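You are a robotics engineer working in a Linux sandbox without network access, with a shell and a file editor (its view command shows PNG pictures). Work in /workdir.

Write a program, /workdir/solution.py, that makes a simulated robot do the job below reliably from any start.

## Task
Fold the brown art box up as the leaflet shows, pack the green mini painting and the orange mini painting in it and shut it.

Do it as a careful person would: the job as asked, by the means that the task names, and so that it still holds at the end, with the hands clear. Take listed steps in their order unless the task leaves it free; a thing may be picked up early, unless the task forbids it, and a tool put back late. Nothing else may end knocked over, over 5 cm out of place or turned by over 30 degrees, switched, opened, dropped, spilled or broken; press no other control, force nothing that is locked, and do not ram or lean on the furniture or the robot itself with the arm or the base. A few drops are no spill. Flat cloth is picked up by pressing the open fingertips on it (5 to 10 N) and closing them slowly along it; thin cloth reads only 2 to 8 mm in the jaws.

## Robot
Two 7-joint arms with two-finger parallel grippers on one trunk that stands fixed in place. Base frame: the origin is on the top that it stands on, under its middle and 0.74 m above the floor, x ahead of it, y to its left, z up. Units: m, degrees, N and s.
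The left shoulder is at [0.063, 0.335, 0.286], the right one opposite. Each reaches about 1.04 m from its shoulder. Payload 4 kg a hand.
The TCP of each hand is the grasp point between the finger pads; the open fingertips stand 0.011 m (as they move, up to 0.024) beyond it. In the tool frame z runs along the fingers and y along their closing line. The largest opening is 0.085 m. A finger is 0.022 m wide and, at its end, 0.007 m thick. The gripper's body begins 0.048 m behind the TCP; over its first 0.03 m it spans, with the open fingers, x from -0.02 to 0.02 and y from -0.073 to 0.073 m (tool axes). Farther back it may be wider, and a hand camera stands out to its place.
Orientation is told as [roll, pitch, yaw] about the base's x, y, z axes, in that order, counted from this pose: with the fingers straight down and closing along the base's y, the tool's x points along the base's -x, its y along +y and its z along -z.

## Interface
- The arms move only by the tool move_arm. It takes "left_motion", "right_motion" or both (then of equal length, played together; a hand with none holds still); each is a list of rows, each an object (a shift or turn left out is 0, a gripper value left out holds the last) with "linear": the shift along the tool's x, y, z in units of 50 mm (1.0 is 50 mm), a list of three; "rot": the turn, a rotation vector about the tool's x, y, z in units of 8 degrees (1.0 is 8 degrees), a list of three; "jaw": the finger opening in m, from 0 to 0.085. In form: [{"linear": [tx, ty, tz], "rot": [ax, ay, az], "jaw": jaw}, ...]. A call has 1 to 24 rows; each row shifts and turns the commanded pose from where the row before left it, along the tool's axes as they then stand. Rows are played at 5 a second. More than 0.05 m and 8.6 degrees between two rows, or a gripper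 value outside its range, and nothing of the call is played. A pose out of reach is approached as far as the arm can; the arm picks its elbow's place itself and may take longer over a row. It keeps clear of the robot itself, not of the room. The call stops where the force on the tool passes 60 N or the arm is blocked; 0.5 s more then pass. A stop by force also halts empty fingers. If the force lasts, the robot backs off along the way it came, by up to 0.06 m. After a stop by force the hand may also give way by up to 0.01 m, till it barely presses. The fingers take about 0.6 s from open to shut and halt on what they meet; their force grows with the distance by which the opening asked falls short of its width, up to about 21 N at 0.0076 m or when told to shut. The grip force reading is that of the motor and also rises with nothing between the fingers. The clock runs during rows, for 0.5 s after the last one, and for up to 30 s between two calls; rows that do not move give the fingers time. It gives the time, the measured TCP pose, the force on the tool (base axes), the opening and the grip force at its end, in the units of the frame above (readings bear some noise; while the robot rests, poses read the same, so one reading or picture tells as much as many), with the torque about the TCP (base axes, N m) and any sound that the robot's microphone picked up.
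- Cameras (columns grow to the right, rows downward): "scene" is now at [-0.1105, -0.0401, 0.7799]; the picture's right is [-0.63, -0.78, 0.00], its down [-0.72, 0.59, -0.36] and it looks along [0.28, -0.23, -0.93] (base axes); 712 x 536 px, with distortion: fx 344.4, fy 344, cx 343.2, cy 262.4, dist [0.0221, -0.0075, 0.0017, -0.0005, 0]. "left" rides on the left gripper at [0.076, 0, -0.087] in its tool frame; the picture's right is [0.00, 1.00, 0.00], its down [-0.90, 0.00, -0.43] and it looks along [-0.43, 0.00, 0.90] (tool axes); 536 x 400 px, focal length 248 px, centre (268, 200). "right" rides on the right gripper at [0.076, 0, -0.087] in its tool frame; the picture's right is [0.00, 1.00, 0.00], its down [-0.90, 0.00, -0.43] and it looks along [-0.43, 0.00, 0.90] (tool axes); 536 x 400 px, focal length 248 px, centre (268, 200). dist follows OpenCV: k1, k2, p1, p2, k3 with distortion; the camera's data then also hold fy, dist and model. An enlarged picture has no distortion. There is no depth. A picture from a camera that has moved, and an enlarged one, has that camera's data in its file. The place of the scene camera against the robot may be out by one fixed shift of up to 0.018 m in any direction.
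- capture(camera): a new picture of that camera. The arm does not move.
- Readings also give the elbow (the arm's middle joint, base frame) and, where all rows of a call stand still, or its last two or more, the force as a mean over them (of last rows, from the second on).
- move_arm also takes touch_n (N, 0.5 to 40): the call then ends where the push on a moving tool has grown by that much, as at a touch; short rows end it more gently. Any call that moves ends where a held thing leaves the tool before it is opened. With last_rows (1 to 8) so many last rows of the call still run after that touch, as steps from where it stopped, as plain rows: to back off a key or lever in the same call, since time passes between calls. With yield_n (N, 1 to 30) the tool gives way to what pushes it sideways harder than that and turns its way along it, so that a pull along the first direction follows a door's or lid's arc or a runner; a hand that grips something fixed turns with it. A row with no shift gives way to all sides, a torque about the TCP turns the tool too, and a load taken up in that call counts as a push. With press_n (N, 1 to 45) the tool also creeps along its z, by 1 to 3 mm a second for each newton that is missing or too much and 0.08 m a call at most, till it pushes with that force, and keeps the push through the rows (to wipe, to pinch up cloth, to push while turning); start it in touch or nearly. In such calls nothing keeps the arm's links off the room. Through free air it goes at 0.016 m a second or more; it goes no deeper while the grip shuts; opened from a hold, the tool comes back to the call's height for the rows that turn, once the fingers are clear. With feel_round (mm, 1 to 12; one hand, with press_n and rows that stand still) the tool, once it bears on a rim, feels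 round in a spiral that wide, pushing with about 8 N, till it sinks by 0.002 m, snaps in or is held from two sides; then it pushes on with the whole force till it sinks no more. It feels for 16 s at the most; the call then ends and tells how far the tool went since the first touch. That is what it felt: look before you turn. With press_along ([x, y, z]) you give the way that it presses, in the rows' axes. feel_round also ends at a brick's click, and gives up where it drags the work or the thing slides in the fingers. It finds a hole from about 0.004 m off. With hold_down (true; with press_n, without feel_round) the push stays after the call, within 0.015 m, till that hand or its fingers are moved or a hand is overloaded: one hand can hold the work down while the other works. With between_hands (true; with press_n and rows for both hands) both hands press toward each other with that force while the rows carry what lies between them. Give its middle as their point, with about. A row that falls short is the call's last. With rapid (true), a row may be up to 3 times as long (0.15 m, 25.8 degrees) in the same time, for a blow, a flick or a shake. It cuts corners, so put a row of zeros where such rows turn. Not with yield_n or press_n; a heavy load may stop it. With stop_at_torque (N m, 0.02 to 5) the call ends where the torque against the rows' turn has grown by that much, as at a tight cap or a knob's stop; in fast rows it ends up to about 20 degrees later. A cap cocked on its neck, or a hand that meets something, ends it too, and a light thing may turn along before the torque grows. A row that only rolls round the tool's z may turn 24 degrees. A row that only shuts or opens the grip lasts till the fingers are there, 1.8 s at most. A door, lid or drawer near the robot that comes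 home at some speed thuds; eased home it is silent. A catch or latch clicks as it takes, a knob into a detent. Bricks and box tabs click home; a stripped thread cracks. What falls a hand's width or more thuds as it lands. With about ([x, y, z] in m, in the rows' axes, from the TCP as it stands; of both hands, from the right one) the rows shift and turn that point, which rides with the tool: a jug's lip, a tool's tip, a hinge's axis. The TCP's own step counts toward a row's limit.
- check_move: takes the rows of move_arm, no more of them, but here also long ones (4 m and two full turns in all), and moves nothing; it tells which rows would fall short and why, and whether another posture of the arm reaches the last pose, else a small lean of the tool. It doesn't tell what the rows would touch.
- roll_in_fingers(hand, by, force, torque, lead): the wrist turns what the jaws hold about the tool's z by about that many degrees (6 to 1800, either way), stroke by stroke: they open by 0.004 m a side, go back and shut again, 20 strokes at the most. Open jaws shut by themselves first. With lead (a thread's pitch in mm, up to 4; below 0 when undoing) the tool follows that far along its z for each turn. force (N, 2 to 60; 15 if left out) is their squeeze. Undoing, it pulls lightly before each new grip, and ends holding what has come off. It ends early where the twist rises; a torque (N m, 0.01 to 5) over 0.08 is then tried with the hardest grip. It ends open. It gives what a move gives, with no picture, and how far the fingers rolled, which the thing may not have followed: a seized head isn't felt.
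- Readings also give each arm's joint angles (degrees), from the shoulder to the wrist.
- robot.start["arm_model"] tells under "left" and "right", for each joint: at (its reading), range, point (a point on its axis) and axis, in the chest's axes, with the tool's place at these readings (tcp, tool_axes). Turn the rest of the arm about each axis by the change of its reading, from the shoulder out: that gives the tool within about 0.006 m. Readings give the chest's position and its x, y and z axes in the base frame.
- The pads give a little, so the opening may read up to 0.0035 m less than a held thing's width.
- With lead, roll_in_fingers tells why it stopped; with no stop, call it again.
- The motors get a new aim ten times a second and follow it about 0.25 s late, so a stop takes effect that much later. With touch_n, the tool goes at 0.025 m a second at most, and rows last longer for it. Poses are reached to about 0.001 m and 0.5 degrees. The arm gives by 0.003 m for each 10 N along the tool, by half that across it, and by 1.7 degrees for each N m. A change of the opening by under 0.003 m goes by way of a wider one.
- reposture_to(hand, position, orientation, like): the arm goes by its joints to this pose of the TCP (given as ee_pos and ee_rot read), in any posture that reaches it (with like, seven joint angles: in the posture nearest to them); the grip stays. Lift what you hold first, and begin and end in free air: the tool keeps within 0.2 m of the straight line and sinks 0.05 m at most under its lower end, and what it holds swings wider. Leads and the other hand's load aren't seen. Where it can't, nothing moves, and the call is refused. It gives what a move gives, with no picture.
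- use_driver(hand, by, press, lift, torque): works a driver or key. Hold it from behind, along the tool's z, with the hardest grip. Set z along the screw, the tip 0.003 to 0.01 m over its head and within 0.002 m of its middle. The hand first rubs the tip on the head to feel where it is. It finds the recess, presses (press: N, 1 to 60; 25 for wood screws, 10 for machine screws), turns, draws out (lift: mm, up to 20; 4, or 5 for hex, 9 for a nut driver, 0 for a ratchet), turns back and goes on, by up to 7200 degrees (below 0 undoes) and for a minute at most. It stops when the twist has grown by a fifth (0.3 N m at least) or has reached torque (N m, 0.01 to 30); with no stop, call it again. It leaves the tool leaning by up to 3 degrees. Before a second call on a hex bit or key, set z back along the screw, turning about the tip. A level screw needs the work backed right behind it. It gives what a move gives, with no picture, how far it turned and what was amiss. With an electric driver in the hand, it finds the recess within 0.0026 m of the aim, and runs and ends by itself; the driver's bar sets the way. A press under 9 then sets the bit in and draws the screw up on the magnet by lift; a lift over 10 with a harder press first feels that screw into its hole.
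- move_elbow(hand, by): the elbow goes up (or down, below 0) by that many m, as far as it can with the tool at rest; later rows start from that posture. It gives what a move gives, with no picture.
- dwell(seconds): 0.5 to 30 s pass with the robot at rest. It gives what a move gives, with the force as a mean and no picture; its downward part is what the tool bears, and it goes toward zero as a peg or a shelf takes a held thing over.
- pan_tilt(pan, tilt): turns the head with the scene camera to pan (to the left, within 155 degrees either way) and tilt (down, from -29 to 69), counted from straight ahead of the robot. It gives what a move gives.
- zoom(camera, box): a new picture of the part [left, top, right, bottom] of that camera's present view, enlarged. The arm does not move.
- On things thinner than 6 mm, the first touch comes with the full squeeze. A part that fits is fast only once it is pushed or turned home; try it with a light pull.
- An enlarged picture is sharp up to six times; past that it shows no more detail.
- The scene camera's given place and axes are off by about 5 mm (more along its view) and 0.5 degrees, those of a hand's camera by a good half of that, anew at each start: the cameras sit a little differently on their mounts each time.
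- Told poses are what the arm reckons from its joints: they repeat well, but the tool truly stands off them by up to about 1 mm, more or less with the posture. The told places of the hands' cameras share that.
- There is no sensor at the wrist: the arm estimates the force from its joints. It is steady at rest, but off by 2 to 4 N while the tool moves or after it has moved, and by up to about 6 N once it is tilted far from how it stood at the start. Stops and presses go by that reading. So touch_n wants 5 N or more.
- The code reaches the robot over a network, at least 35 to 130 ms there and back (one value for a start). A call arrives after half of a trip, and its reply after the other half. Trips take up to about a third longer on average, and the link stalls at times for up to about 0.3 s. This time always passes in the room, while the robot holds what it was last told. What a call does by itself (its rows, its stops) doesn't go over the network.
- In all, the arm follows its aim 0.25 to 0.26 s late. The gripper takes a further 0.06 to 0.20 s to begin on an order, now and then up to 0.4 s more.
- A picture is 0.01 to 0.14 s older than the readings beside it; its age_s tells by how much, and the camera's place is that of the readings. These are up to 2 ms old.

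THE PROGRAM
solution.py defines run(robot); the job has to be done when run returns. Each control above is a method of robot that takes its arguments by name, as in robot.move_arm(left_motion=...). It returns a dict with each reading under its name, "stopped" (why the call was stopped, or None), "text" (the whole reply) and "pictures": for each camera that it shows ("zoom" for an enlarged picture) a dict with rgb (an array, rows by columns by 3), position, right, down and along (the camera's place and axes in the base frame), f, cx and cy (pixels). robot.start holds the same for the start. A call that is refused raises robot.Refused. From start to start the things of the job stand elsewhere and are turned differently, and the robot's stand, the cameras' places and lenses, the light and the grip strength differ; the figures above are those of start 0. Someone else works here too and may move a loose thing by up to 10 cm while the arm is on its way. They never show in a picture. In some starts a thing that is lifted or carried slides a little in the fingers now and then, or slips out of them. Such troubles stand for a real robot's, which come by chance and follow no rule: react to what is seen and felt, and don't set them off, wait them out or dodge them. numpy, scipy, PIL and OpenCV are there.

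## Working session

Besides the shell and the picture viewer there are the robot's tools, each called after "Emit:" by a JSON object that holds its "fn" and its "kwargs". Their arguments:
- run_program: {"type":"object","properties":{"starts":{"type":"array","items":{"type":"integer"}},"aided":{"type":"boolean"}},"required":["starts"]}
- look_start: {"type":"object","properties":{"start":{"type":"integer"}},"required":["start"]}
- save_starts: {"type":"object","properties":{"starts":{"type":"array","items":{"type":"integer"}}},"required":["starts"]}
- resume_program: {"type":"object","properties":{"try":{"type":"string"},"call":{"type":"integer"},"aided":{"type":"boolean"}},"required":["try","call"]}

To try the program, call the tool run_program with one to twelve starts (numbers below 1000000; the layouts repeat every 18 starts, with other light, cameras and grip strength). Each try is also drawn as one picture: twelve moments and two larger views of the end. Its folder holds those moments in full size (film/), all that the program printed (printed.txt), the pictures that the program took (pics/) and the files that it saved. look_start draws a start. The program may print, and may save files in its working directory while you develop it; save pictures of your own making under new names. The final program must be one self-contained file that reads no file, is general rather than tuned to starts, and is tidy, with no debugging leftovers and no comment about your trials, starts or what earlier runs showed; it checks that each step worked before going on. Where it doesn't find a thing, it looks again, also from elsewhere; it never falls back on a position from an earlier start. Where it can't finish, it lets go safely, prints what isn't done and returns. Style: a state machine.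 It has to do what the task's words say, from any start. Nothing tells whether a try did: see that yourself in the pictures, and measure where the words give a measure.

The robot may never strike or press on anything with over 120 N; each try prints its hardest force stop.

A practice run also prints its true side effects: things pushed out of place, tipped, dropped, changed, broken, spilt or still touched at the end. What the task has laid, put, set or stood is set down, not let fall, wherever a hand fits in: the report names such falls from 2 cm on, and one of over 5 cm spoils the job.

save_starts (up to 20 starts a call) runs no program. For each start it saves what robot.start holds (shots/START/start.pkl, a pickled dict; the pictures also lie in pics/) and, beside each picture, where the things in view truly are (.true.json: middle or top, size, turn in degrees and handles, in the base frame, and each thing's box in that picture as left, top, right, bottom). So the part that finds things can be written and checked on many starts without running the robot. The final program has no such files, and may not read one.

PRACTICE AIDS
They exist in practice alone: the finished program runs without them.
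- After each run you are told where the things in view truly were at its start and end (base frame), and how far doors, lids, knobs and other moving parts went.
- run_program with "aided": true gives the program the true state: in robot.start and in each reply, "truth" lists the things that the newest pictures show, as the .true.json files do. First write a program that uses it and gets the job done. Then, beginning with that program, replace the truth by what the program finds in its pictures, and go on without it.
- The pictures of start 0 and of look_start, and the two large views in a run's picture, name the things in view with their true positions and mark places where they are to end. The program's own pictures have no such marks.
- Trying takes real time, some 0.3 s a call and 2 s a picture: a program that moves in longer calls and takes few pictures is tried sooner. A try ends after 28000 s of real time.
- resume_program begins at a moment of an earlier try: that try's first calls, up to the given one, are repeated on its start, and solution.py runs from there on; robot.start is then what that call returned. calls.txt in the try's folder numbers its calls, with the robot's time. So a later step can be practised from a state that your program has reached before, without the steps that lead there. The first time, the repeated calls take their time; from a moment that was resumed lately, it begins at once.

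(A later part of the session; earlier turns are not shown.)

```bash
cd /workdir && cat src/a_core.py
```

```text
"""Fold the brown art box, pack the two mini paintings in it and shut it.

Lengths are in mm and angles in degrees; metres appear only where the robot is called.
The box frame sits in the middle of the box's floor, x toward the front wall and y to the left.
"""
from collections import Counter, namedtuple
from contextlib import suppress
from itertools import islice, product

import cv2
import numpy as np
from scipy.optimize import least_squares
from scipy.spatial.transform import Rotation

# ---------------------------------------------------------------- geometry

X, Y, Z = np.eye(3)
FINGERS_DOWN = np.diag([-1.0, 1.0, -1.0])
SIDE = {"left": 1, "right": -1}
OTHER = {"left": "right", "right": "left"}
SHOULDER = {hand: np.array([60.0, 330.0 * side]) for hand, side in SIDE.items()}
WRIST = 310.0           # from the TCP back to the wrist
FINGER_HALF = 11.0      # half a finger's width
SHUT_HALF = 7.3         # half the thickness of the two shut fingertips
GIVE = 1 / 3.0          # mm that an arm yields for each newton

Pose = namedtuple("Pose", "p R jaw", defaults=[None])


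class Trouble(Exception):
    """A step did not go as planned."""


def unit(angle):
    return np.array([np.cos(np.radians(angle)), np.sin(np.radians(angle))])


def bearing(v):
    return np.degrees(np.arctan2(v[1], v[0]))


def wrap(angle, period=360):
    return (angle + period / 2) % period - period / 2


def turn(rotvec):
    return Rotation.from_rotvec(np.radians(rotvec)).as_matrix()


def rotvec(R):
    return np.degrees(Rotation.from_matrix(R).as_rotvec())


def attitude(camera, lean=0, toward=0):
    """Tool axes with the camera on the bearing `camera` and the wrist leaning toward `toward`."""
    return turn(lean * np.r_[unit(toward + 90), 0]) @ turn((camera + 180) * Z) @ FINGERS_DOWN


def finger_reach(opening):
    """How far the fingertips stand beyond the TCP."""
    return np.interp(opening, [0, 20, 40, 60, 85], [24, 23.3, 21.3, 17.8, 11])


def tip_sag(R):
    """How far the lowest corner of the shut fingertips lies under their middle."""
    return abs(R[2, 0]) * FINGER_HALF + abs(R[2, 1]) * SHUT_HALF


def raised(pose, by):
    return pose._replace(p=pose.p + by * Z)


def gap(points, blocks):
    """The least distance between the points and the blocks, each given by its two far corners."""
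    low, high = np.moveaxis(np.array(blocks, float), 1, 0)
    outside = np.maximum(np.maximum(low - points[:, None], points[:, None] - high), 0)
    return np.linalg.norm(outside, axis=2).min(initial=np.inf)


def hand_gap(pose, points):
    """The least distance between the points and a gripper, with its camera and wrist, at that pose."""
    half, tip = pose.jaw / 2, finger_reach(pose.jaw)
    parts = [(-11, 11, half + 12, tip - 30, tip), (-18, 18, half + 32, -48, tip - 30), (-22, 22, 73, -85, -48),
             (-53, 53, 50, -WRIST, -80), (30, 100, 21, -170, -80)]
    return gap((points - pose.p) @ pose.R, [((x0, -y, z0), (x1, y, z1)) for x0, x1, y, z0, z1 in parts])


class Frame:
    """A place and a heading on the table."""

    def __init__(self, x=0.0, y=0.0, yaw=0.0):
        self.x, self.y, self.yaw = float(x), float(y), float(yaw)
        self.origin = np.array([self.x, self.y, 0.0])
        self.R = turn(self.yaw * Z)

    def __repr__(self):
        return f"({self.x:.1f}, {self.y:.1f}) mm, {self.yaw:.1f} degrees"

    def to_base(self, points):
        points = np.asarray(points, float)
        n = points.shape[-1]
        return points @ self.R[:n, :n].T + self.origin[:n]

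    def to_local(self, points):
        points = np.asarray(points, float)
        n = points.shape[-1]
        return (points - self.origin[:n]) @ self.R[:n, :n]

    def near(self, other, distance, angle):
        return np.linalg.norm(self.origin - other.origin) < distance and abs(wrap(self.yaw - other.yaw)) < angle

    def child(self, x=0, y=0, yaw=0):
        return Frame(*self.to_base([x, y]), self.yaw + yaw)

    def tip(self, x, y, z, R, opening=0, inner_edge=False):
        """The pose that puts the fingertips' middle (or their edge away from the camera) at x, y, z."""
        R = self.R @ R
        offset = [-FINGER_HALF if inner_edge else 0, 0, finger_reach(opening)]
        return Pose(self.to_base([x, y, z]) - R @ offset, R, opening)


BASE = Frame()

# ---------------------------------------------------------------- the arms


class Arms:
    """Turns absolute poses into the robot's relative rows and keeps its latest readings."""

    def __init__(self, robot):
        self.robot = robot
        self.readings = robot.start
        self.bias = {hand: np.zeros(3) for hand in SIDE}
        self.carrying = None
        self.aim = {hand: self.pose(hand) for hand in SIDE}
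        self.sounds = ""

    def pose(self, hand):
        R = Rotation.from_euler("xyz", self.readings[hand + "_ee_rot"], degrees=True).as_matrix()
        return Pose(1000 * np.array(self.readings[hand + "_ee_pos"]) + self.bias[hand], R @ FINGERS_DOWN)

    def force(self, hand):
        return np.array(self.readings[hand + "_wrist_force"], float)

    def opening(self, hand):
        return 1000 * self.readings[hand + "_grip_width"]

    def lag(self, hand):
        """How far the tool stands off its aim."""
        return self.pose(hand).p - self.aim[hand].p

    def take(self, reply):
        if "left_ee_pos" in reply:
            self.readings = reply
        self.sounds += " " + str(reply.get("heard") or "")
        return reply

    def wait(self, seconds):
        self.take(self.robot.dwell(seconds=seconds))

    @staticmethod
    def fill(start, way, step, swing):
        """Poses along `way` that lie at most `step` mm and `swing` degrees apart."""
        poses = []
        for goal in way:
            shift, spin = goal.p - start.p, rotvec(start.R.T @ goal.R)
            n = max(1, int(np.ceil(max(np.linalg.norm(shift) / step, np.linalg.norm(spin) / swing) - 1e-6)))
            poses += [Pose(start.p + shift * i / n, start.R @ turn(spin * i / n), goal.jaw) for i in range(1, n + 1)]
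            start = goal
        return poses

    @staticmethod
    def rows(start, poses):
        rows = []
        for pose in poses:
            row = {"linear": (start.R.T @ (pose.p - start.p) / 50).tolist(),
                   "rot": (rotvec(start.R.T @ pose.R) / 8).tolist()}
            if pose.jaw is not None:
                row["jaw"] = float(np.clip(pose.jaw, 0, 85)) / 1000
            rows.append(row)
            start = pose
        return rows

    def move(self, ways, step=45, swing=8.4, **options):
        """Play the hands' ways together. Returns whether a touch, if one was asked for, ended them."""
        todo = {hand: self.fill(self.aim[hand], way, step, swing) for hand, way in ways.items()}
        while any(todo.values()):
            n = min(24, max(map(len, todo.values())))
            part = {hand: (poses + n * (poses or [self.aim[hand]])[-1:])[:n] for hand, poses in todo.items()}
            rows = {hand + "_motion": self.rows(self.aim[hand], poses) for hand, poses in part.items()}
            reply = self.take(self.robot.move_arm(**rows, **options))
            why = reply["stopped"] or ("out of reach" if "out of reach" in reply["text"] else None)
            if not why:
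                self.aim.update({hand: poses[-1] for hand, poses in part.items()})
                todo = {hand: poses[n:] for hand, poses in todo.items()}
                continue
            meant, self.aim = self.aim, {hand: self.pose(hand) for hand in SIDE}
            if "left the tool" in why and "row " in why and not self.carrying:
                done = int(why.split("row ")[1].split()[0])
                rest = {hand: todo.get(hand, [])[done:] or part.get(hand, [meant[hand]])[-1:] for hand in SIDE}
                todo = {hand: self.fill(self.aim[hand], way, step, swing) for hand, way in rest.items()}
            elif "touch_n" in options and "reach" not in why and "left the tool" not in why:
                return True
            else:
                raise Trouble(f"a move stopped: {why}")
        return False

    def go(self, hand, *way, **options):
        return self.move({hand: list(way)}, **options)

    def polar(self, hand, pose):
        """A pose as (wrist's distance and bearing from the shoulder, height, roll, two leans)."""
        axis = np.cross(-Z, pose.R[:, 2])
        lean = axis * np.degrees(np.arcsin(min(1.0, np.linalg.norm(axis)))) / max(np.linalg.norm(axis), 1e-9)
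        arm = (pose.p - WRIST * pose.R[:, 2])[:2] - SHOULDER[hand]
        roll = wrap(bearing(turn(-lean) @ pose.R[:, 0]) - bearing(arm))
        return np.array([np.linalg.norm(arm), bearing(arm), pose.p[2], roll, lean[0], lean[1]])

    def route(self, hand, goal, height, start=None):
        """Up to `height`, round the shoulder without winding the wrist up, and down to the goal."""
        here = start or self.aim[hand]
        a, b = (self.polar(hand, raised(pose, max(0, height - pose.p[2]))) for pose in (here, goal))
        if start is None:
            wound = -SIDE[hand] * self.readings[hand + "_joint angles"][6]
            a[3] = wound + wrap(a[3] - wound)
        change = np.abs(b - a)
        n = int(np.ceil(max(change[[0, 2]].max() / 40, np.radians(change[1]) * max(a[0], b[0]) / 40,
                            np.hypot(b[1] + b[3] - a[1] - a[3], np.linalg.norm(change[4:])) / 8, 1)))
        way = []
        for distance, direction, z, roll, *lean in np.linspace(a, b, n + 1)[0 if here.p[2] < height - 1 else 1:]:
            R = turn([*lean, 0]) @ attitude(direction + roll)
            way.append(Pose(np.r_[SHOULDER[hand] + distance * unit(direction) + WRIST * R[:2, 2], z], R, goal.jaw))
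        if here.p[2] < height - 1:
            way[0] = way[0]._replace(jaw=None)
        return way + [goal] * bool(goal.p[2] < height - 1)

    def travel(self, height=120, **goals):
        """Take hands to poses in free air, keeping the TCPs at least `height` up on the way."""
        self.move({hand: self.route(hand, goal, height) for hand, goal in goals.items()})
        for hand in goals:
            off = self.pose(hand)
            if np.linalg.norm(self.lag(hand)) > 1.8 or np.linalg.norm(rotvec(off.R.T @ self.aim[hand].R)) > 1:
                self.aim[hand] = off
                self.go(hand, goals[hand])

    def reposture(self, hand, goal):
        """Go to a pose by the joints, into the plain posture with the elbow up."""
        _, direction, _, roll = self.polar(hand, goal)[:4]
        plain = [-SIDE[hand] * float(direction), 15, 0, 100, 0, 65, -SIDE[hand] * float(roll)]
        angles = Rotation.from_matrix(goal.R @ FINGERS_DOWN).as_euler("xyz", degrees=True)
        with suppress(self.robot.Refused):
            self.take(self.robot.reposture_to(hand=hand, position=((goal.p - self.bias[hand]) / 1000).tolist(),
                                              orientation=angles.tolist(), like=plain))
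            self.aim[hand] = self.pose(hand)

    def fly(self, height, **goals):
        """Travel to poses high over the table, and there untwist an upper arm that has wound up."""
        self.travel(height, **goals)
        for hand, goal in goals.items():
            if abs(self.readings[hand + "_joint angles"][2]) > 50:
                self.reposture(hand, goal)

    def can_reach(self, hand, *goals, height=120):
        """Whether the hand could travel to each of the poses in turn."""
        way, start = [], None
        for goal in goals:
            route = self.route(hand, goal, height, start)
            way += route[:1] + route[1:-2][::8] + route[1:][-2:]
            start = goal
        try:
            reply = self.robot.check_move(**{hand + "_motion": self.rows(self.aim[hand], way)})
        except self.robot.Refused:
            return False
        return "short" not in reply["text"]
```

```bash
cd /workdir && cat src/c_bench.py src/d_fold.py
```

```text
# ---------------------------------------------------------------- looking at the work

REST = {"left": BASE.tip(400, 380, 250, attitude(0), 85), "right": BASE.tip(420, -560, 250, attitude(0), 85)}
POSTS = [((0, 0), 62), (SHOULDER["left"], 52), (SHOULDER["right"], 52)]
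CLUTTER_HEIGHT = 60.0


def painting_points(painting):
    return painting.to_base(np.array(list(product((-0.5, 0, 0.5), repeat=2))) * PAINTING[:2])


def at_heights(points, heights):
    return np.array([(x, y, z) for z in heights for x, y in points]).reshape(-1, 3)


class Bench:
    """Knows where the table, the box and the paintings are, and keeps that up to date by looking."""

    def __init__(self, robot):
        self.robot, self.arms = robot, Arms(robot)
        self.mounts = {camera: np.zeros(6) for camera in MOUNT_ERROR}
        self.box, self.folds, self.paintings = None, {}, {}
        self.checked, self.tries = set(), Counter()
        self.front_edge = self.right_edge = None
        self.sites = {}
        self.clutter = np.empty((0, 2))
        self.posts = np.array([middle + radius * unit(a) for middle, radius in POSTS for a in range(0, 360, 20)])

    def look(self, camera):
        shot = dict(self.arms.take(self.robot.capture(camera=camera))["pictures"][camera])
        shot["position"] = np.asarray(shot["position"], float) + self.arms.bias.get(camera, 0) / 1000
        return View(camera, shot, self.mounts)

    def look_down(self, hand, x, y, camera):
        """A picture by a hand's camera from high over a point of the table, or as near it as is handy."""
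        arm = np.array([x, y]) - SHOULDER[hand]
        lean = np.degrees(np.arcsin(max(0, 285 - np.linalg.norm(arm)) / 334))
        arm *= min(1, 650 / np.linalg.norm(arm))
        self.arms.fly(190, **{hand: BASE.tip(*SHOULDER[hand] + arm, 220, attitude(camera, lean, bearing(arm)), 85)})
        return self.look(hand)

    def rest(self, *hands):
        self.arms.fly(200, **{hand: REST[hand] for hand in hands or SIDE
                              if np.linalg.norm(self.arms.aim[hand].p - REST[hand].p) > 5})

    def stand_by(self, poses):
        """Take hands to their waiting places beside the box, turned about as in the poses."""
        places = {"left": (340, self.box.y + 260), "right": (420, self.box.y - 200)}
        self.arms.fly(170, **{hand: BASE.tip(*places[hand], 150, attitude(bearing(pose.R[:, 0])))
                              for hand, pose in poses.items()})

    def withdraw(self):
        """Get the left hand out of the right one's way."""
        if self.arms.aim["left"].p[1] < self.box.y + 250:
            for hand in ("right", "left"):
                self.stand_by({hand: self.arms.aim[hand]})

    def fit(self, views, skip=(), calibrate=False):
        """The box's pose from the views, searched for more widely if it is not where it was; or None."""
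        mounts = dict(self.mounts)
        for span, yaw_span in ((0, 0), (40, 9), (160, 45)):
            guess = search_box(views[0], self.box, self.folds, span, yaw_span) if span else self.box
            box, agreement = fit_box(views, guess, self.folds, skip)
            if calibrate:
                box, agreement = fit_box(views, box, self.folds, skip, calibrate)
            if agreement > 0.6:
                return box
            self.mounts.update(mounts)
        return None

    def best_side(self):
        """The camera's bearing from which the box is seen against the bare table."""
        return 90 if gap(self.box.to_local(self.clutter), [((-250, 0), (70, 150))]) == 0 else -90

    def inspect(self, x=0, panels=None, camera=None):
        """Find the box anew from over its point x, and measure the folds of the panels (name: range)."""
        panels, first = panels or {}, camera or self.best_side()
        loose = {*panels, "back wall"} if 10 < self.folds.get("back wall", 0) < 80 else set(panels)
        unsure = [name for name in PANELS if lineage(name) & loose]
        self.withdraw()
        for camera in (first, -first, 0):
            view = self.look_down("right", *self.box.to_base([x, -camera / 9]), camera)
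            for _ in range(2):
                box = self.fit([view], unsure)
                for name, (low, high) in panels.items():
                    self.folds[name] = fold_angle(view, box or self.box, self.folds, name, np.arange(low, high + 1))
                if box:
                    self.box = box
                    return view
        raise Trouble("the box was not found")

    def find_loose(self, hue):
        """Search the table for a painting, from one viewpoint after another."""
        grid = Grid(BASE, (-60, self.front_edge + 20), (self.right_edge - 20, 400), 2.0)
        for y in (None, -200, 100, -450, -650):
            view = self.look("scene") if y is None else self.look_down("right", 370, y, 0)
            found = find_painting(view, hue, grid) or find_painting(self.look("scene"), hue, grid)
            if found:
                self.paintings[hue] = found
                return found
            self.rest("left")
        raise Trouble(f"the {hue} painting was not found")

    def obstacles(self, but, box, folds):
        """Points on everything that a hand must keep clear of, but for one painting."""
        points = [at_heights(self.clutter, (20, CLUTTER_HEIGHT)), at_heights(self.posts, range(10, 340, 30))]
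        points += [at_heights(painting_points(painting), [PAINTING[2]]) for hue, painting in self.paintings.items()
                   if hue != but and np.linalg.norm(painting.origin - box.origin) > 70]
        for corners in slabs(folds).values():
            if corners[:, 2].max() > 3 * CARD:
                face = corners[len(corners) // 2:]
                points += [box.to_base(np.linspace(a, b, 9)) for a, b in zip(face, np.roll(face, 1, 0))]
        return np.concatenate(points)


# ---------------------------------------------------------------- folding

Hold = namedtuple("Hold", "hand x y R")
Crease = namedtuple("Crease", "hand hinge length hold bend squeeze tilt", defaults=[12, 0])
Bend = namedtuple("Bend", "rest over extra")

SIDE_HOLD = {hand: Hold(hand, 10, 44 * side, attitude(80 * side, 17, 80 * side)) for hand, side in SIDE.items()}
MIDDLE_HOLD = Hold("right", 8, -10, attitude(-45, 36, -45))

# A panel springs back to the angle `rest` if it was bent to the angle `over` and `extra` mm more.
SIDE_BEND, WING_BEND, FLAP_BEND = Bend(87, 150, 5), Bend(90, 154, 3), Bend(58, 105, 0)
# The panels that are lifted off the table by their free edge; each hinge's x points at that edge.
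CREASES = {
    "left side": Crease("left", (0, 76.5, 90), 43, SIDE_HOLD["right"], SIDE_BEND, 10),
    "right side": Crease("right", (0, -76.5, -90), 43, SIDE_HOLD["left"], SIDE_BEND, 9),
    "flap": Crease("left", (-232, 0, 180), 36, Hold("right", -140, 0, attitude(0, 22, 0)), FLAP_BEND),
    "left wing": Crease("left", (-175, 72.3, 90), 34.7, Hold("right", -160, -35, attitude(-45, 25, -35)), WING_BEND),
    "right wing": Crease("right", (-168, -72.3, -90), 34.7, Hold("left", -175, 36, attitude(80, 17, 80)), WING_BEND,
                         9, -22),
}

# Rolling the front wall up: its angle, the inner wall's bend, the finger's place on that and the hand's lean.
CURL = [(0, 0, 35, 26), (15, 5, 35, 26), (30, 10, 35, 26), (45, 12, 35, 26), (60, 12, 33, 26), (75, 12, 30, 26),
        (88, 15, 25, 26), (89, 35, 22, 26), (89, 55, 20, 27), (89, 75, 18, 29), (89, 95, 18, 32),
        (89, 110, 18, 35), (89, 125, 18, 37), (89, 135, 18, 38)]
# Shutting the jaws over the front wall and the inner wall: the outer fingertip's height, the lean and the opening.
GATHER = [(40, 47, 60), (40, 47, 44), (31, 47, 45), (22, 47, 46), (22, 40, 42), (22, 32, 38), (22, 24, 34),
          (22, 16, 31), (22, 8, 27), (22, 0, 24)]
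# Rocking the inner wall home: the hand's lean, the opening expected and the opening asked for.
ROCK = [(-5, 21, 21), (-10, 18, 18), (-10, 16, 10), (-6, 14, 6), (-3, 12, 2), (0, 10, 0), (3, 10, 0), (0, 10, 0),
        (-3, 10, 4), (0, 10, 6)]
# Pushing the upright lid over: its slope and the finger's distance from its hinge.
TIP_OVER = [(80, 98), (75, 90), (70, 80), (65, 70), (60, 60), (55, 52), (50, 45), (45, 40), (40, 36)]

FRONT_HINGE, BACK_HINGE, LID_HINGE = np.array([(66.5, 1.5), (-66.5, 1.5), (-66.5, 44.5)])
WALL_MIDDLE = 63.2


class Folder(Bench):
    """The motions that move, fold and shut the box. Card springs back, so folds are overbent and held a while."""

    def on_card(self, hold, above):
        return self.box.tip(hold.x, hold.y, CARD + tip_sag(hold.R) + above, hold.R)

    def back_hold(self):
        """The left hand's hold behind the front wall; far to the right it leans out from under the right arm."""
        share = ramp(self.box.y, -200, -290)
        return Hold("left", 3 * share - 40, 0, attitude(180 - 45 * share, 26 + 5 * share, 180 - 45 * share))

    def approach(self, left, right, height=100):
        """Bring the hands to the box one after the other and already turned, so that they cannot meet."""
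        self.stand_by({"left": left, "right": right})
        self.arms.travel(height, left=left)
        self.arms.travel(height, right=right)

    def press(self, hold, force):
        """Pin the card to the table with shut fingers that already stand over the place."""
        self.arms.go(hold.hand, self.on_card(hold, 2), *[self.on_card(hold, -force * GIVE * k) for k in (0.4, 0.7, 1)])
        if not 0.4 < self.arms.lag(hold.hand)[2] / (force * GIVE) < 1.6:
            raise Trouble("the card was not felt where it should lie")

    def drag(self, shift):
        """Slide the flat blank along under a fingertip, which slips ahead of it a little."""
        x, y = (20, 0) - 0.15 * shift @ self.box.R[:2, :2]
        arm = self.box.to_base([x, y]) + np.minimum(0, shift * (1, 0)) - SHOULDER["right"]
        lean = np.clip((330 - np.linalg.norm(arm)) / 5, 0, 35)
        hold = Hold("right", x, y, attitude(-90 - self.box.yaw, lean, -self.box.yaw))
        self.arms.travel(60, right=self.on_card(hold, 30))
        self.press(hold, 13)
        end = self.arms.aim["right"]._replace(p=self.arms.aim["right"].p + np.r_[1.1 * shift, 0])
        self.arms.go("right", end, step=12)
        self.arms.go("right", raised(end, 40))

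    def swing(self, angle):
        """Turn the flat blank about its lid by nudging the edge of a front ear."""
        def finger(share, clearance, height=0.0):
            return swung(self.box, share * angle).tip(80, -np.sign(angle) * (117.3 + SHUT_HALF + clearance),
                                                      tip_sag(R) + 0.3 + height, R)

        arm = self.box.to_base([80, -np.sign(angle) * 125]) - SHOULDER["right"]
        R = attitude(0, np.clip((330 - np.linalg.norm(arm)) / 5, 0, 35), 0)
        self.arms.travel(60, right=finger(0, 8, 25))
        self.arms.go("right", finger(0, 8), finger(0, 3), step=12)
        self.arms.go("right", *[finger(share, 0) for share in np.linspace(0, 1, 6)], step=8)
        self.arms.go("right", finger(1, 6), finger(1, 6, 40))

    def crease(self, name):
        """Lift a flat panel by its edge, get behind it and overbend it."""
        hand, hinge, length, hold, (_, over, extra), squeeze, tilt = CREASES[name]
        frame, go = self.box.child(*hinge), self.arms.go

        def finger(x, z, lean=0):
            R = turn(tilt * X) @ attitude(0, lean)
            return frame.tip(x, 0, z + 6.5 * abs(unit(tilt)[1]), R, inner_edge=True)

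        def on_edge(angle):
            push = (min(angle / 80, 0.3) * unit(angle + 90) - unit(angle)) * (squeeze, 0.7 * squeeze)
            return finger(*length * unit(angle) + push - (0, 0.5))

        def on_back(angle, radius, depth=0):
            point = (0, 1.5) + radius * unit(angle) + (1.5 - depth) * unit(angle - 90)
            return finger(*point, np.clip((angle - 60) / 3, 0, 15))

        self.approach(**{hand: finger(length + 8, 60), hold.hand: self.on_card(hold, 60)})
        self.press(hold, 40)
        go(hand, finger(length + 8, 8))
        go(hand, finger(length + 8, -0.5), finger(length - squeeze, -0.5), step=5)
        for angles in np.array_split(np.arange(5, 56, 5), 2):
            go(hand, *map(on_edge, angles))
        go(hand, finger(0.6 * length + 4, 0.8 * length), finger(length + 6, 0.6 * length), step=15)
        sweep = [finger(length * unit(a)[0] - 1, max(3, length * unit(a)[1] - 11)) for a in range(25, 66, 10)]
        bend = [on_back(a, length - 10) for a in range(78, min(143, int(over)), 8)]
        go(hand, finger(length + 6, 3), step=15)
        go(hand, *sweep, *bend, on_back(over, length - 7), on_back(over, length - 7, extra))
        self.arms.wait(5)
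        go(hand, *bend[::-1], finger(length - 10, 70))

    def fold_ears(self, hand, ends):
        """Sweep ears (+1 front, -1 back) inward and squeeze them against their side wall."""
        def jaws(x, y, opening, z=24):
            return self.box.tip(x * end, (y + opening / 2) * SIDE[hand], z, attitude(0, lean), opening)

        def on_ear(angle, radius=33, opening=52, z=24):
            cos, sin = unit(angle)
            allowance = 18 * np.tan(np.radians(lean)) * ramp(angle, 120, 90)
            return jaws(63.3 + FINGER_HALF + radius * cos + 1.5 * sin + allowance,
                        76.5 - radius * sin + 1.5 * cos + 12.5 * ramp(angle, 100, 80), opening, z)

        hold = SIDE_HOLD[OTHER[hand]]
        for end in ends:
            lean = 18 if (hand, end) == ("right", -1) else 0
            if end == ends[0]:
                self.approach(**{hand: on_ear(-52, z=70), hold.hand: self.on_card(hold, 60)})
                self.press(hold, 24)
            sweep = [on_ear(a) for a in range(-40, 81, 15)] + [on_ear(92, 33, 48), on_ear(104, 34, 44)]
            squeeze = [jaws(50.3, 79.5 - opening, opening) for opening in (35, 30, 25, 21, 16, 16)]
            self.arms.go(hand, on_ear(-52, z=70), on_ear(-52))
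            self.arms.go(hand, *sweep, on_ear(115, 36, 44), jaws(50.3, 45, 41), *squeeze)
            self.arms.wait(4)
            self.arms.go(hand, jaws(50.3, 63.5, 16, 70), step=12)

    def curl_front(self):
        """From under its overhanging end, roll the front wall up and the inner wall over it."""
        def finger(wall, bend, radius, lean):
            hinge = FRONT_HINGE + 43.2 * unit(wall) + 6.7 * unit(wall + min(90, 0.8 * bend))
            out = unit(wall + bend - 90)
            x, z = hinge + radius * unit(wall + bend) + out * (1.5 + FINGER_HALF * abs(out @ unit(-lean)))
            return self.box.tip(x, -15, z, attitude(0, lean))

        before = self.box.tip(182, -15, 40, attitude(0, 35))
        self.approach(self.on_card(self.back_hold(), 60), before)
        self.press(self.back_hold(), 32)
        self.arms.go("right", raised(before, -60))
        self.arms.go("right", finger(-16, 0, 35, 26), step=15)
        self.arms.go("right", *[finger(*stage) for stage in CURL], step=8)
        self.arms.wait(3)
        self.arms.go("right", *[finger(*stage) for stage in CURL[-2:-7:-1]],
                     self.box.tip(80, 0, 120, attitude(0, 20)), step=12)

    def astride_front(self, z, opening, box=None):
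        return (box or self.box).tip(WALL_MIDDLE, 0, z, attitude(-90), opening)

    def gather_front(self):
        """Take the curled front wall and inner wall between the jaws and shut them on each other."""
        def outer_tip_at(x, z, lean, opening):
            x, z = (x, z) - opening / 2 * unit(-lean)
            return self.box.tip(x, 0, z, attitude(-90, lean), opening)

        self.approach(self.on_card(self.back_hold(), 60), outer_tip_at(135, 45, 45, 85), 130)
        self.press(self.back_hold(), 32)
        self.arms.go("right", outer_tip_at(105, 18, 45, 85))
        self.arms.go("right", outer_tip_at(80, 30, 47, 85), outer_tip_at(68.3, 40, 47, 85), step=10)
        for stage in GATHER:
            self.arms.go("right", *[outer_tip_at(68.3, *stage)] * 2, swing=4.5)
        for lean, opening, jaw in ROCK:
            pose = outer_tip_at(*(68, 45) - 26 * unit(90 - lean), lean, opening)._replace(jaw=jaw)
            self.arms.go("right", pose, pose, swing=3)
        self.arms.go("right", self.astride_front(22, 30))

    def click_tabs(self):
        """Pinch the double wall and push it down, then push on its top."""
        self.arms.go("right", self.astride_front(22, 30))
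        self.pinch_front()
        self.arms.go("right", self.astride_front(9, 9)._replace(jaw=0), step=1.5)
        self.arms.go("right", self.astride_front(22, 9)._replace(jaw=None))
        self.arms.go("right", self.astride_front(22, 25))
        self.arms.go("right", self.astride_front(60, 25))
        self.arms.go("right", self.box.tip(62, 0, 60, attitude(-90)))
        self.arms.go("right", self.box.tip(62, 0, 49, attitude(-90)))
        self.arms.go("right", self.box.tip(62, 0, 37, attitude(-90)), step=3)

    def pinch_front(self):
        self.arms.go("right", self.astride_front(22, 9)._replace(jaw=0))
        if not 6 < self.arms.opening("right") < 15:
            raise Trouble("the front wall was not felt between the fingers")

    def slide(self, goal):
        """Slide the tray over the table by its front wall."""
        self.arms.travel(100, right=self.astride_front(70, 30))
        self.arms.go("right", self.astride_front(22, 30))
        self.pinch_front()
        self.arms.go("right", self.astride_front(22, 9, goal)._replace(jaw=0), step=12, swing=3)
        self.box = goal
        self.arms.go("right", self.astride_front(22, 30))
        self.arms.go("right", self.astride_front(70, 30))

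    def lift_back(self):
        """Draw the lid up by its flap, which bends the back wall's crease rather than the lid's."""
        def on_flap(angle, opening, out=0):
            lean = max(0, angle + max(70, 90 - angle / 2) - 90)
            x, z = BACK_HINGE + 165.5 * unit(180 - angle) + (12 + out) * unit(90 - lean)
            return self.box.tip(x, 30, z, attitude(90, lean), opening)

        self.arms.go("left", on_flap(0, 70, 50), on_flap(0, 70))
        self.arms.go("left", on_flap(0, 3)._replace(jaw=0))
        if not 1.5 < self.arms.opening("left") < 8:
            raise Trouble("the flap was not felt between the fingers")
        angles = [*range(3, 25, 3), *range(28, 69, 4)]
        self.arms.go("left", *[on_flap(angle, 3)._replace(jaw=0) for angle in angles])
        self.arms.wait(3)
        self.arms.go("left", *[on_flap(angle, 3)._replace(jaw=0) for angle in range(64, 35, -4)])
        self.arms.go("left", on_flap(36, 40))
        self.arms.go("left", on_flap(36, 40, 45), self.box.tip(-255, 20, 150, attitude(90)))

    def behind_lid(self, angle, camera, y, below=25):
        """Shut fingers just behind the lid's upper edge, with the back wall at that angle."""
        x, z = BACK_HINGE + 166 * unit(180 - angle)
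        return self.box.tip(x - 1.5 - (FINGER_HALF if camera == 180 else SHUT_HALF), y, z - below, attitude(camera))

    def stand_back(self):
        """Raise the back wall, with the lid, till it stands against the ears."""
        flat = self.folds.get("back wall", 0) < 18
        first = self.box.tip(-232, 30, 70, attitude(90), 70) if flat else self.box.tip(-255, 20, 150, attitude(90))
        self.approach(first, self.on_card(MIDDLE_HOLD, 60), 100 if flat else 170)
        self.press(MIDDLE_HOLD, 28)
        if flat:
            self.lift_back()
        self.arms.go("left", self.box.tip(-255, 20, 45, attitude(90)))
        self.arms.go("left", *[self.behind_lid(angle, 90, 20) for angle in range(25, 101, 5)])
        self.arms.wait(4)
        self.arms.go("left", *[self.behind_lid(angle, 90, 20) for angle in (85, 70, 50, 40)],
                     self.behind_lid(40, 90, 20, -70))

    def shut_lid(self):
        """The left hand lowers the lid while the right one steers the flap in behind the front wall."""
        def on_wall(above):
            return self.box.tip(72.1, 0, 43.3 + above, attitude(0, 35))

        def on_lid(slope, radius=36, depth=0):
            x, z = LID_HINGE + radius * unit(slope) + (1.5 - depth) * unit(slope + 90)
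            return self.box.tip(x - FINGER_HALF, 0, z, attitude(180))

        def tucker(x, z):
            return self.box.tip(x, 0, z, attitude(0, 15), inner_edge=True)

        def on_flap(slope, bend, radius=23, out=0):
            hinge = LID_HINGE + 122.5 * unit(slope)
            x, z = hinge + radius * unit(slope - bend) + (1.5 + out) * unit(slope - bend + 90)
            return tucker(x, max(z, 50))

        go, move = self.arms.go, self.arms.move
        self.approach(self.box.tip(-215, 0, 180, attitude(180)), on_wall(35), 170)
        move({"left": [self.box.tip(-215, 0, 85, attitude(180))], "right": [on_wall(4)]})
        go("right", on_wall(-7), step=3)
        go("left", *[self.behind_lid(angle, 180, 0, 22) for angle in range(40, 96, 5)])
        go("left", *[on_lid(*stage) for stage in TIP_OVER])
        go("right", on_wall(10), tucker(95, 60), tucker(95, 110), step=10)
        go("left", on_lid(34, depth=0.5), on_lid(28, depth=1))
        go("right", on_flap(28, 50, 25, 5), on_flap(28, 60), step=10)
        go("right", *[on_flap(28, bend) for bend in range(65, 106, 5)])
        slopes = range(27, 10, -1)
        move({"left": [on_lid(slope, depth=1.5 if slope > 17 else 2) for slope in slopes],
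              "right": [on_flap(slope, 105 - 1.5 * max(0, 18 - slope)) for slope in slopes]})
        go("right", tucker(75, 52), tucker(80, 80), step=10)
        go("left", on_lid(5, depth=2), on_lid(0, depth=3), step=1)
        if self.arms.lag("left")[2] > 5:
            raise Trouble("the lid did not go down")
        go("right", tucker(45, 70), tucker(45, 55), step=10)
        go("right", tucker(45, 44), step=2)
        self.arms.wait(4)
        move({"left": [on_lid(0, depth=-30)], "right": [tucker(45, 80)]}, step=8)
```

```bash
cd /workdir && cat src/e_carry.py src/z_dbg.py; cat dev/ed.py dev/mk.sh dev/build.sh dev/sm.sh
```

```text
# ---------------------------------------------------------------- carrying the paintings

# A grip closes across the painting once that is turned by `turn`, and leans along it.
Grip = namedtuple("Grip", "hand turn camera lean")
PACKING_GRIPS = [Grip(hand, by, camera, lean) for lean, camera, by, hand
                 in product((0, 15, 30), (0, 180), (0, 180), SIDE)]
PARKING_GRIPS = PACKING_GRIPS + [Grip(hand, by, camera, lean) for lean, by, camera, hand
                                 in product((0, 15, 30, 40), (0, 180, 90, 270), (0, 180), SIDE)
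                                 if lean > 30 or by % 180]
LOW_CARRY, HIGH_CARRY = 19.0, 51.0
TRAY = [((-68, -78), (68, 78))]
SLOTS = {"green": (-3, -29), "orange": (-3, 30)}
AGAINST_WALL = -40.5
FINGER_BACK = 13.0      # how thick a finger is at the height of a painting's face


def room_gap(room, points):
    """The least distance of points from a room, which is a list of (frame, rectangles)."""
    return min(gap(frame.to_local(points), blocks) for frame, blocks in room)


def grip_size(grip):
    """The painting's size along and across the closing line."""
    return PAINTING[:2] if grip.turn % 180 else PAINTING[1::-1]


def grip_pose(grip, painting, rise=0.0, jaw=85):
    R = attitude(grip.camera, grip.lean)
    z = 3 + abs(R[2, 0]) * FINGER_HALF + rise
    return painting.child(yaw=grip.turn).tip(0, 0, z, R, grip_size(grip)[0])._replace(jaw=jaw)


class Carrier(Folder):
    """Chooses grips and moves the paintings, low over the table."""

    def handy(self, hand, pose):
        """A quick guess at whether the arm can take that pose."""
        wrist = pose.p - WRIST * pose.R[:, 2] - np.r_[SHOULDER[hand], 286]
        return 255 < np.linalg.norm(wrist) < 715 and abs(self.arms.polar(hand, pose)[3]) < 160

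    def free_grips(self, grips, painting, obstacles):
        near = min(SIDE, key=lambda hand: np.linalg.norm(painting.origin[:2] - SHOULDER[hand]))
        for grip in sorted(grips, key=lambda grip: grip.hand != near):
            poses = [grip_pose(grip, painting, rise) for rise in (0, 45, 90)]
            if all(self.handy(grip.hand, pose) and hand_gap(pose, obstacles) > 5 for pose in poses):
                yield grip

    def carry_way(self, grip, painting, goal, obstacles, tray):
        """The way from over the painting to over the goal, rising for the tray's walls; None if it is not clear."""
        start, end = (grip_pose(grip, frame, LOW_CARRY, 0) for frame in (painting, goal))
        held, half = grip_pose(grip, Frame(yaw=-grip.turn)), grip_size(grip)[::-1] / 2
        way = []
        for pose in [start] + self.arms.fill(start, self.arms.route(grip.hand, end, 0, start), 20, 8):
            if tray:
                nearness = ramp(gap(tray.to_local(pose.p[None, :2]), TRAY), 100, 65)
                pose = raised(pose, (HIGH_CARRY - LOW_CARRY) * nearness)
            near = obstacles[np.abs(obstacles - pose.p).max(1) < 260]
            if (not self.handy(grip.hand, pose) or hand_gap(pose._replace(jaw=2 * half[1]), near) < 4
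                    or gap((near - pose.p) @ pose.R @ held.R.T + held.p, [((*-half, 0), (*half, PAINTING[2]))]) < 2):
                return None
            way.append(pose)
        return way

    def can_carry(self, grip, painting, goal, obstacles, tray):
        return (self.carry_way(grip, painting, goal, obstacles, tray)
                and self.arms.can_reach(grip.hand, grip_pose(grip, painting), grip_pose(grip, goal), height=170))

    def plan_packing(self, hue, painting, box, place):
        """A grip that takes a painting from there to a place in the open box, and its pose there; or None."""
        obstacles = self.obstacles(hue, box, OPEN_BOX)
        for grip in self.free_grips(PACKING_GRIPS, painting, obstacles):
            slot = box.child(*place, -grip.turn)
            if self.can_carry(grip, painting, slot, obstacles, box):
                return grip, slot
        return None

    def plan_parking(self, hue, room):
        """A grip and the nearest free spot outside the room from which the painting can later be packed."""
        painting, obstacles = self.paintings[hue], self.obstacles(hue, self.box, self.folds)
        grips = list(self.free_grips(PARKING_GRIPS, painting, obstacles))
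        cells = Grid(BASE, (110, self.front_edge - 55), (self.right_edge + 48, 350), 20).points.reshape(-1, 2)
        cells = [cell for cell in cells if room_gap(room, cell[None]) > 40
                 and np.linalg.norm(obstacles[:, :2] - cell, axis=1).min() > 60]
        spots = sorted(product(cells, (0, -45, 45, -90, 90)),
                       key=lambda spot: np.linalg.norm(spot[0] - painting.origin[:2]) + 0.3 * abs(spot[1])
                       + 1.5 * max(0, 220 - spot[0][0]))
        spots = (Frame(*cell, painting.yaw + by) for cell, by in spots if grips)
        for spot in islice((spot for spot in spots if room_gap(room, painting_points(spot)) > 20), 250):
            for grip in self.free_grips(grips, spot, obstacles):
                if self.carry_way(grip, painting, spot, obstacles, self.tray()):
                    if not self.plan_packing(hue, spot, self.sites["pack"], SLOTS[hue]):
                        break
                    if self.can_carry(grip, painting, spot, obstacles, self.tray()):
                        return grip, spot
        raise Trouble(f"the {hue} painting cannot be moved out of the way")

    def tray(self):
        """The box's pose if its walls stand."""
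        return self.box if self.folds.get("left side", 0) > 20 else None

    def hover(self, hue, grip):
        """Look at the painting from just over it; returns whether it still lies where the plan has it."""
        meant = self.paintings[hue]
        self.arms.travel(170, **{grip.hand: grip_pose(grip, meant, 95)})
        seen = find_painting(self.look(grip.hand), hue, Grid(meant, (-170, 170), (-170, 170), 2.0))
        seen = seen or self.find_loose(hue)
        self.paintings[hue] = Frame(seen.x, seen.y, meant.yaw + wrap(seen.yaw - meant.yaw, 180))
        return (self.paintings[hue].near(meant, 15, 10)
                and np.linalg.norm(self.arms.aim[grip.hand].p - grip_pose(grip, meant, 95).p) < 5)

    def check_hold(self, hue, grip):
        if abs(self.arms.opening(grip.hand) - grip_size(grip)[0] + 0.5) > 3.5:
            raise Trouble(f"the {hue} painting is not between the fingers")

    def lower_load(self, grip, place, floor):
        """Lower the held painting till it touches; returns whether that was at the height of the floor."""
        self.arms.go(grip.hand, grip_pose(grip, place, floor + 15, 0), step=15, touch_n=7)
        if self.arms.aim[grip.hand].p[2] < grip_pose(grip, place, floor + 16).p[2]:
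            self.arms.go(grip.hand, grip_pose(grip, place, floor - 6, 0), step=2, touch_n=6)
        return self.arms.pose(grip.hand).p[2] < grip_pose(grip, place, floor + 9).p[2]

    def carry(self, hue, grip, goal, floor=0.0):
        """Pick the painting up and set it down at the goal, or back again if something is in the way there."""
        hand, painting, arms = grip.hand, self.paintings[hue], self.arms
        way = self.carry_way(grip, painting, goal, self.obstacles(hue, self.box, self.folds), self.tray())
        if not way:
            raise Trouble(f"the way of the {hue} painting is not clear")
        arms.go(hand, grip_pose(grip, painting, 16))
        if arms.go(hand, grip_pose(grip, painting), step=5, touch_n=9):
            raise Trouble(f"a finger met something at the {hue} painting")
        arms.go(hand, grip_pose(grip, painting, jaw=0))
        self.check_hold(hue, grip)
        arms.carrying = hand
        arms.go(hand, *way, step=20)
        self.check_hold(hue, grip)
        arrived = self.lower_load(grip, goal, floor)
        if not arrived:
            arms.go(hand, *way[::-1], step=20)
            self.lower_load(grip, painting, 0)
        self.paintings[hue] = goal if arrived else painting
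        arms.carrying = None
        loose = arms.aim[hand]._replace(jaw=grip_size(grip)[0] + 7)
        arms.go(hand, loose)
        arms.go(hand, raised(loose, 20), step=8)
        arms.go(hand, raised(loose, 70))
        if not arrived:
            raise Trouble(f"something lies where the {hue} painting should go")

    def in_box(self, painting):
        return np.all(np.abs(self.box.to_local(painting_points(painting))) < (68, 80))

    def find_packed(self, hue, view):
        """Look for a painting on the box's floor or on the other one; returns whether it is there."""
        for layers in (1, 2):
            seen = find_painting(view, hue, Grid(self.box, (-80, 80), (-90, 90), 2.0), CARD + layers * PAINTING[2])
            if seen and self.in_box(seen):
                self.paintings[hue] = seen
                return True
        return False

    def nudge(self, x, y):
        """Push the painting at x, y toward the right wall with shut fingers, to leave room for the second."""
        def finger(at, height):
            return self.box.tip(x, at + PAINTING[1] / 2 + FINGER_BACK, CARD + 3 + height, attitude(0))

        self.arms.travel(100, right=finger(y + 10, 55))
        if not self.arms.go("right", finger(y + 10, 0), step=10, touch_n=9):
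            self.arms.go("right", finger(AGAINST_WALL, 0), step=3)
            self.arms.go("right", finger(y + 4, 0), step=25)
        self.arms.go("right", raised(self.arms.aim["right"], 70), step=25)




# ================================================================ DEV ONLY
import json as _json, pickle as _pickle, base64 as _b64, traceback as _tb, time as _time
np.set_printoptions(precision=1, suppress=True, linewidth=200)
STOP = None; RESUME = None; HOOK = None; CALL0 = 0; WATCH = {}
LIMIT = dict(trouble=4, raise_sides=8, tuck_ears=8, lock_front=6, move_forward=5, crease_lid=11, move_inward=4, raise_back=3, move_back=7, pack=10, shut=2)
def LOG(*a):
    with open('log.txt', 'a') as f: print(*a, file=f)
class Spy:
    def __init__(s, robot):
        s.r = robot; s.start = robot.start; s.Refused = robot.Refused; s.truth = {}; s.now = {}; s.n = 0; s.calls = CALL0; s.t = 0; s.job = None
        s.note(robot.start)
    def where(s):
        return '>'.join(f"{f.name}:{f.lineno}" for f in _tb.extract_stack()[:-2] if f.name not in ('move', 'go', 'call', 'note', 'run', '_run', 'state', '<module>', 'take') and 'solution' in f.filename)
    def note(s, r):
        s.t = r.get('time_s', s.t)
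        if r.get('pictures') and r.get('truth') is not None:
            s.now = {t['name'].replace('brown art box ', ''): t for t in r['truth']}; s.truth.update(s.now)
        if r.get('heard'): LOG('   heard', r['heard'], s.where())
        if r.get('stopped'): LOG('   stopped', r['stopped'][:90], s.where())
        if 'out of reach' in r['text']: LOG('   >>', [l[:200] for l in r['text'].split('\n') if 'reach' in l], s.where())
        return r
    def angles(s):
        b = s.now.get('brown art box'); sw = {'l': 'r', 'r': 'l'}
        name = lambda k: ''.join(sw.get(w[0], w[0]) if w in ('left', 'right') else w[0] for w in k.split())
        o = ' '.join(f"{name(k)}={v['now']:.0f}" for k, v in sorted(s.now.items()) if 'now' in v and abs(v['now']) > 0.5)
        o += f" box {b['centre'][0]*1000:.0f},{b['centre'][1]*1000:.0f},{b['yaw']-90:.0f} t{b['tilt']}" if b else ''
        for h in ('green', 'orange'):
            t = s.now.get(h + ' mini painting')
            if t: o += f" {h[0]}({t['centre'][0]*1000:.0f},{t['centre'][1]*1000:.0f},{t['centre'][2]*1000:.0f},{wrap(t['yaw']-90,180):.0f},t{t['tilt']})"
        return o
    def __getattr__(s, k):
        f = getattr(s.r, k)
        def call(**kw):
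            r = s.note(f(**kw)); s.calls += 1
            if s.calls > CALL0 + 700: raise _Stop
            if k in ('move_arm', 'dwell', 'reposture_to') and s.job:
                with open('moves.txt', 'a') as o:
                    print(s.calls, round(s.t), s.where(), *[f"| {h[0]} {np.array(r[h+'_ee_pos'])*1000} F{np.array(r[h+'_wrist_force'])} w{r[h+'_grip_width']*1000:.1f}" for h in SIDE], '|| J', *[np.round(r[h+'_joint angles']).astype(int) for h in SIDE], file=o)
                w = s.where().split('>')
                cam = [c for n, c in WATCH.items() if any(x.startswith(n + ':') for x in w[-2:]) and not w[-1].startswith(('travel', 'approach'))]
                if cam:
                    s.note(s.r.capture(camera=cam[0])); s.calls += 1
                    LOG('     @', s.calls, w[-1], *[f"{h[0]} {s.job.box.to_local(np.array(r[h+'_ee_pos'])*1000)} F{np.array(r[h+'_wrist_force'])} w{r[h+'_grip_width']*1000:.1f}" for h in SIDE if h in cam or cam[0] == 'scene'], s.angles())
            if k in ('capture', 'zoom'):
                s.n += 1; (c, p), = r['pictures'].items()
                _json.dump({'where': s.where(), 'call': s.calls, 'cam': c, 'position': [float(v) for v in p['position']], 'truth': r.get('truth'), 't': s.t}, open(f'note_{s.n:03d}.json', 'w'))
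            return r
        return call
class _Stop(BaseException): pass
_run, _Job = run, Job
def run(robot):
    global Job
    spy = Spy(robot); first = [None]; seen = Counter()
    class Job(_Job):
        def __init__(j, r):
            _Job.__init__(j, r); spy.job = j
            if RESUME:
                d = _pickle.loads(_b64.b64decode(RESUME)); first[0] = d.pop('state'); a = d.pop('arms')
                fr = lambda v: Frame(*v); j.__dict__.update(d); j.box = j.box and fr(j.box)
                j.paintings = {k: fr(v) for k, v in j.paintings.items()}; j.sites = {k: fr(v) for k, v in j.sites.items()}
                j.checked |= d.get('finished', set()); j.arms.bias, j.arms.sounds = a; j.arms.aim = {h: j.arms.pose(h) for h in SIDE}
        def inspect(j, *a, **k):
            v = _Job.inspect(j, *a, **k); P = (a[1] if len(a) > 1 else None) or {}
            LOG(f"   saw {j.box.x:.1f},{j.box.y:.1f},{j.box.yaw:.1f}", *[f"{n}={j.folds[n]:.0f}" for n in P], '| true', spy.angles()); return v
        def carry(j, hue, grip, goal, **k):
            LOG('   carry', hue, grip, j.paintings[hue], '->', goal, '| true', spy.angles()); return _Job.carry(j, hue, grip, goal, **k)
        def nudge(j, x, y): LOG('   nudge', round(x), round(y)); _Job.nudge(j, x, y)
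        def drag(j, d): LOG('   drag', d); _Job.drag(j, d)
        def swing(j, d): LOG('   swing', round(d, 1)); _Job.swing(j, d)
    def wrapped(name):
        def state(j):
            if first[0]:
                n, first[0] = first[0], None
                if HOOK: HOOK(j, spy)
                return n
            tup = lambda f: f and (f.x, f.y, f.yaw)
            d = {k: v for k, v in j.__dict__.items() if k not in ('robot', 'arms')}
            d.update(state=name, box=tup(j.box), paintings={k: tup(v) for k, v in j.paintings.items()}, sites={k: tup(v) for k, v in j.sites.items()}, arms=(j.arms.bias, j.arms.sounds))
            _pickle.dump(d, open(f'state_{spy.calls:04d}.pkl', 'wb'))
            LOG(f'{name} call {spy.calls} t {spy.t:.0f}')
            seen[name] += 1
            if name == STOP or seen[name] > LIMIT.get(name, 99): raise _Stop
            try: nxt = getattr(_Job, name)(j)
            except Exception as e:
                LOG('   TROUBLE', repr(e)); seen['trouble'] += 1
                if seen['trouble'] > LIMIT['trouble']: raise _Stop
                raise
            if name == 'survey': LOG('   edges', j.front_edge, j.right_edge, {k: v for k, v in j.sites.items()}, j.paintings, j.mounts)
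            if name == 'calibrate_left': LOG('   bias', j.arms.bias['left'], j.mounts['left'])
            return nxt
        return state
    for name in STATES: setattr(Job, name, wrapped(name))
    try: _run(spy)
    except _Stop: print('stopped at', STOP)
    LOG('end t', round(spy.t))
def sub(f,a,b):
    f='/workdir/src/'+[x for x in __import__('os').listdir('/workdir/src') if x.startswith(f+'_')][0]
    s=open(f).read(); assert s.count(a)==1,(f,a,s.count(a)); open(f,'w').write(s.replace(a,b))
def between(f,a,b,new):
    f='/workdir/src/'+[x for x in __import__('os').listdir('/workdir/src') if x.startswith(f+'_')][0]
    s=open(f).read(); i=s.index(a); j=s.index(b,i+1); open(f,'w').write(s[:i]+new+s[j:])
#!/bin/bash
# usage: dev/mk.sh [STOP|-] [state pickle] [hook file] : build the debug version
cd /workdir; cat src/[a-f]_*.py src/z_dbg.py > solution.py
[ -n "$1" ] && [ "$1" != - ] && echo "STOP='$1'" >> solution.py
[ -n "$2" ] && echo "RESUME='$(base64 -w0 $2)'" >> solution.py && echo "CALL0=$((10#$(basename $2 .pkl | cut -d_ -f2)))" >> solution.py
[ -n "$3" ] && cat $3 >> solution.py
python3 -m py_compile solution.py
#!/bin/bash
# usage: dev/build.sh parts... [< body]
cd /workdir; (for f in "$@"; do if [ $f = - ]; then cat; else cat src/$f*.py; fi; done) > solution.py; python3 -m py_compile solution.py
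#!/bin/bash
# short log: states on one line, and only the unusual events
for d in "$@"; do echo "== $d"; python3 - $d <<'P'
import sys,re
L=open(sys.argv[1]+'/log.txt').read().split('\n'); out=[]; last=None
for l in L:
    m=re.match(r'(\w+) call (\d+) t (\d+)',l)
    if m:
        if m[1]!=last: out.append(f'{m[1]}@{m[2]}')
        else: out[-1]+='+'
        last=m[1]
    elif 'TROUBLE' in l or '>>' in l or ('stopped' in l and 'lower_load' not in l and 'gather_front' not in l) or ('heard' in l and 'click' not in l): out.append('\n'+l[:210]+'\n'); last=None
    elif 'heard' in l: out.append('['+l.split('heard ')[1].split(' lock')[0]+']'); last=None
    elif l.startswith('end'): out.append(l)
print(' '.join(out)); s=[l for l in L if 'saw' in l]
if s: print(s[-1][:260])
P
done
```

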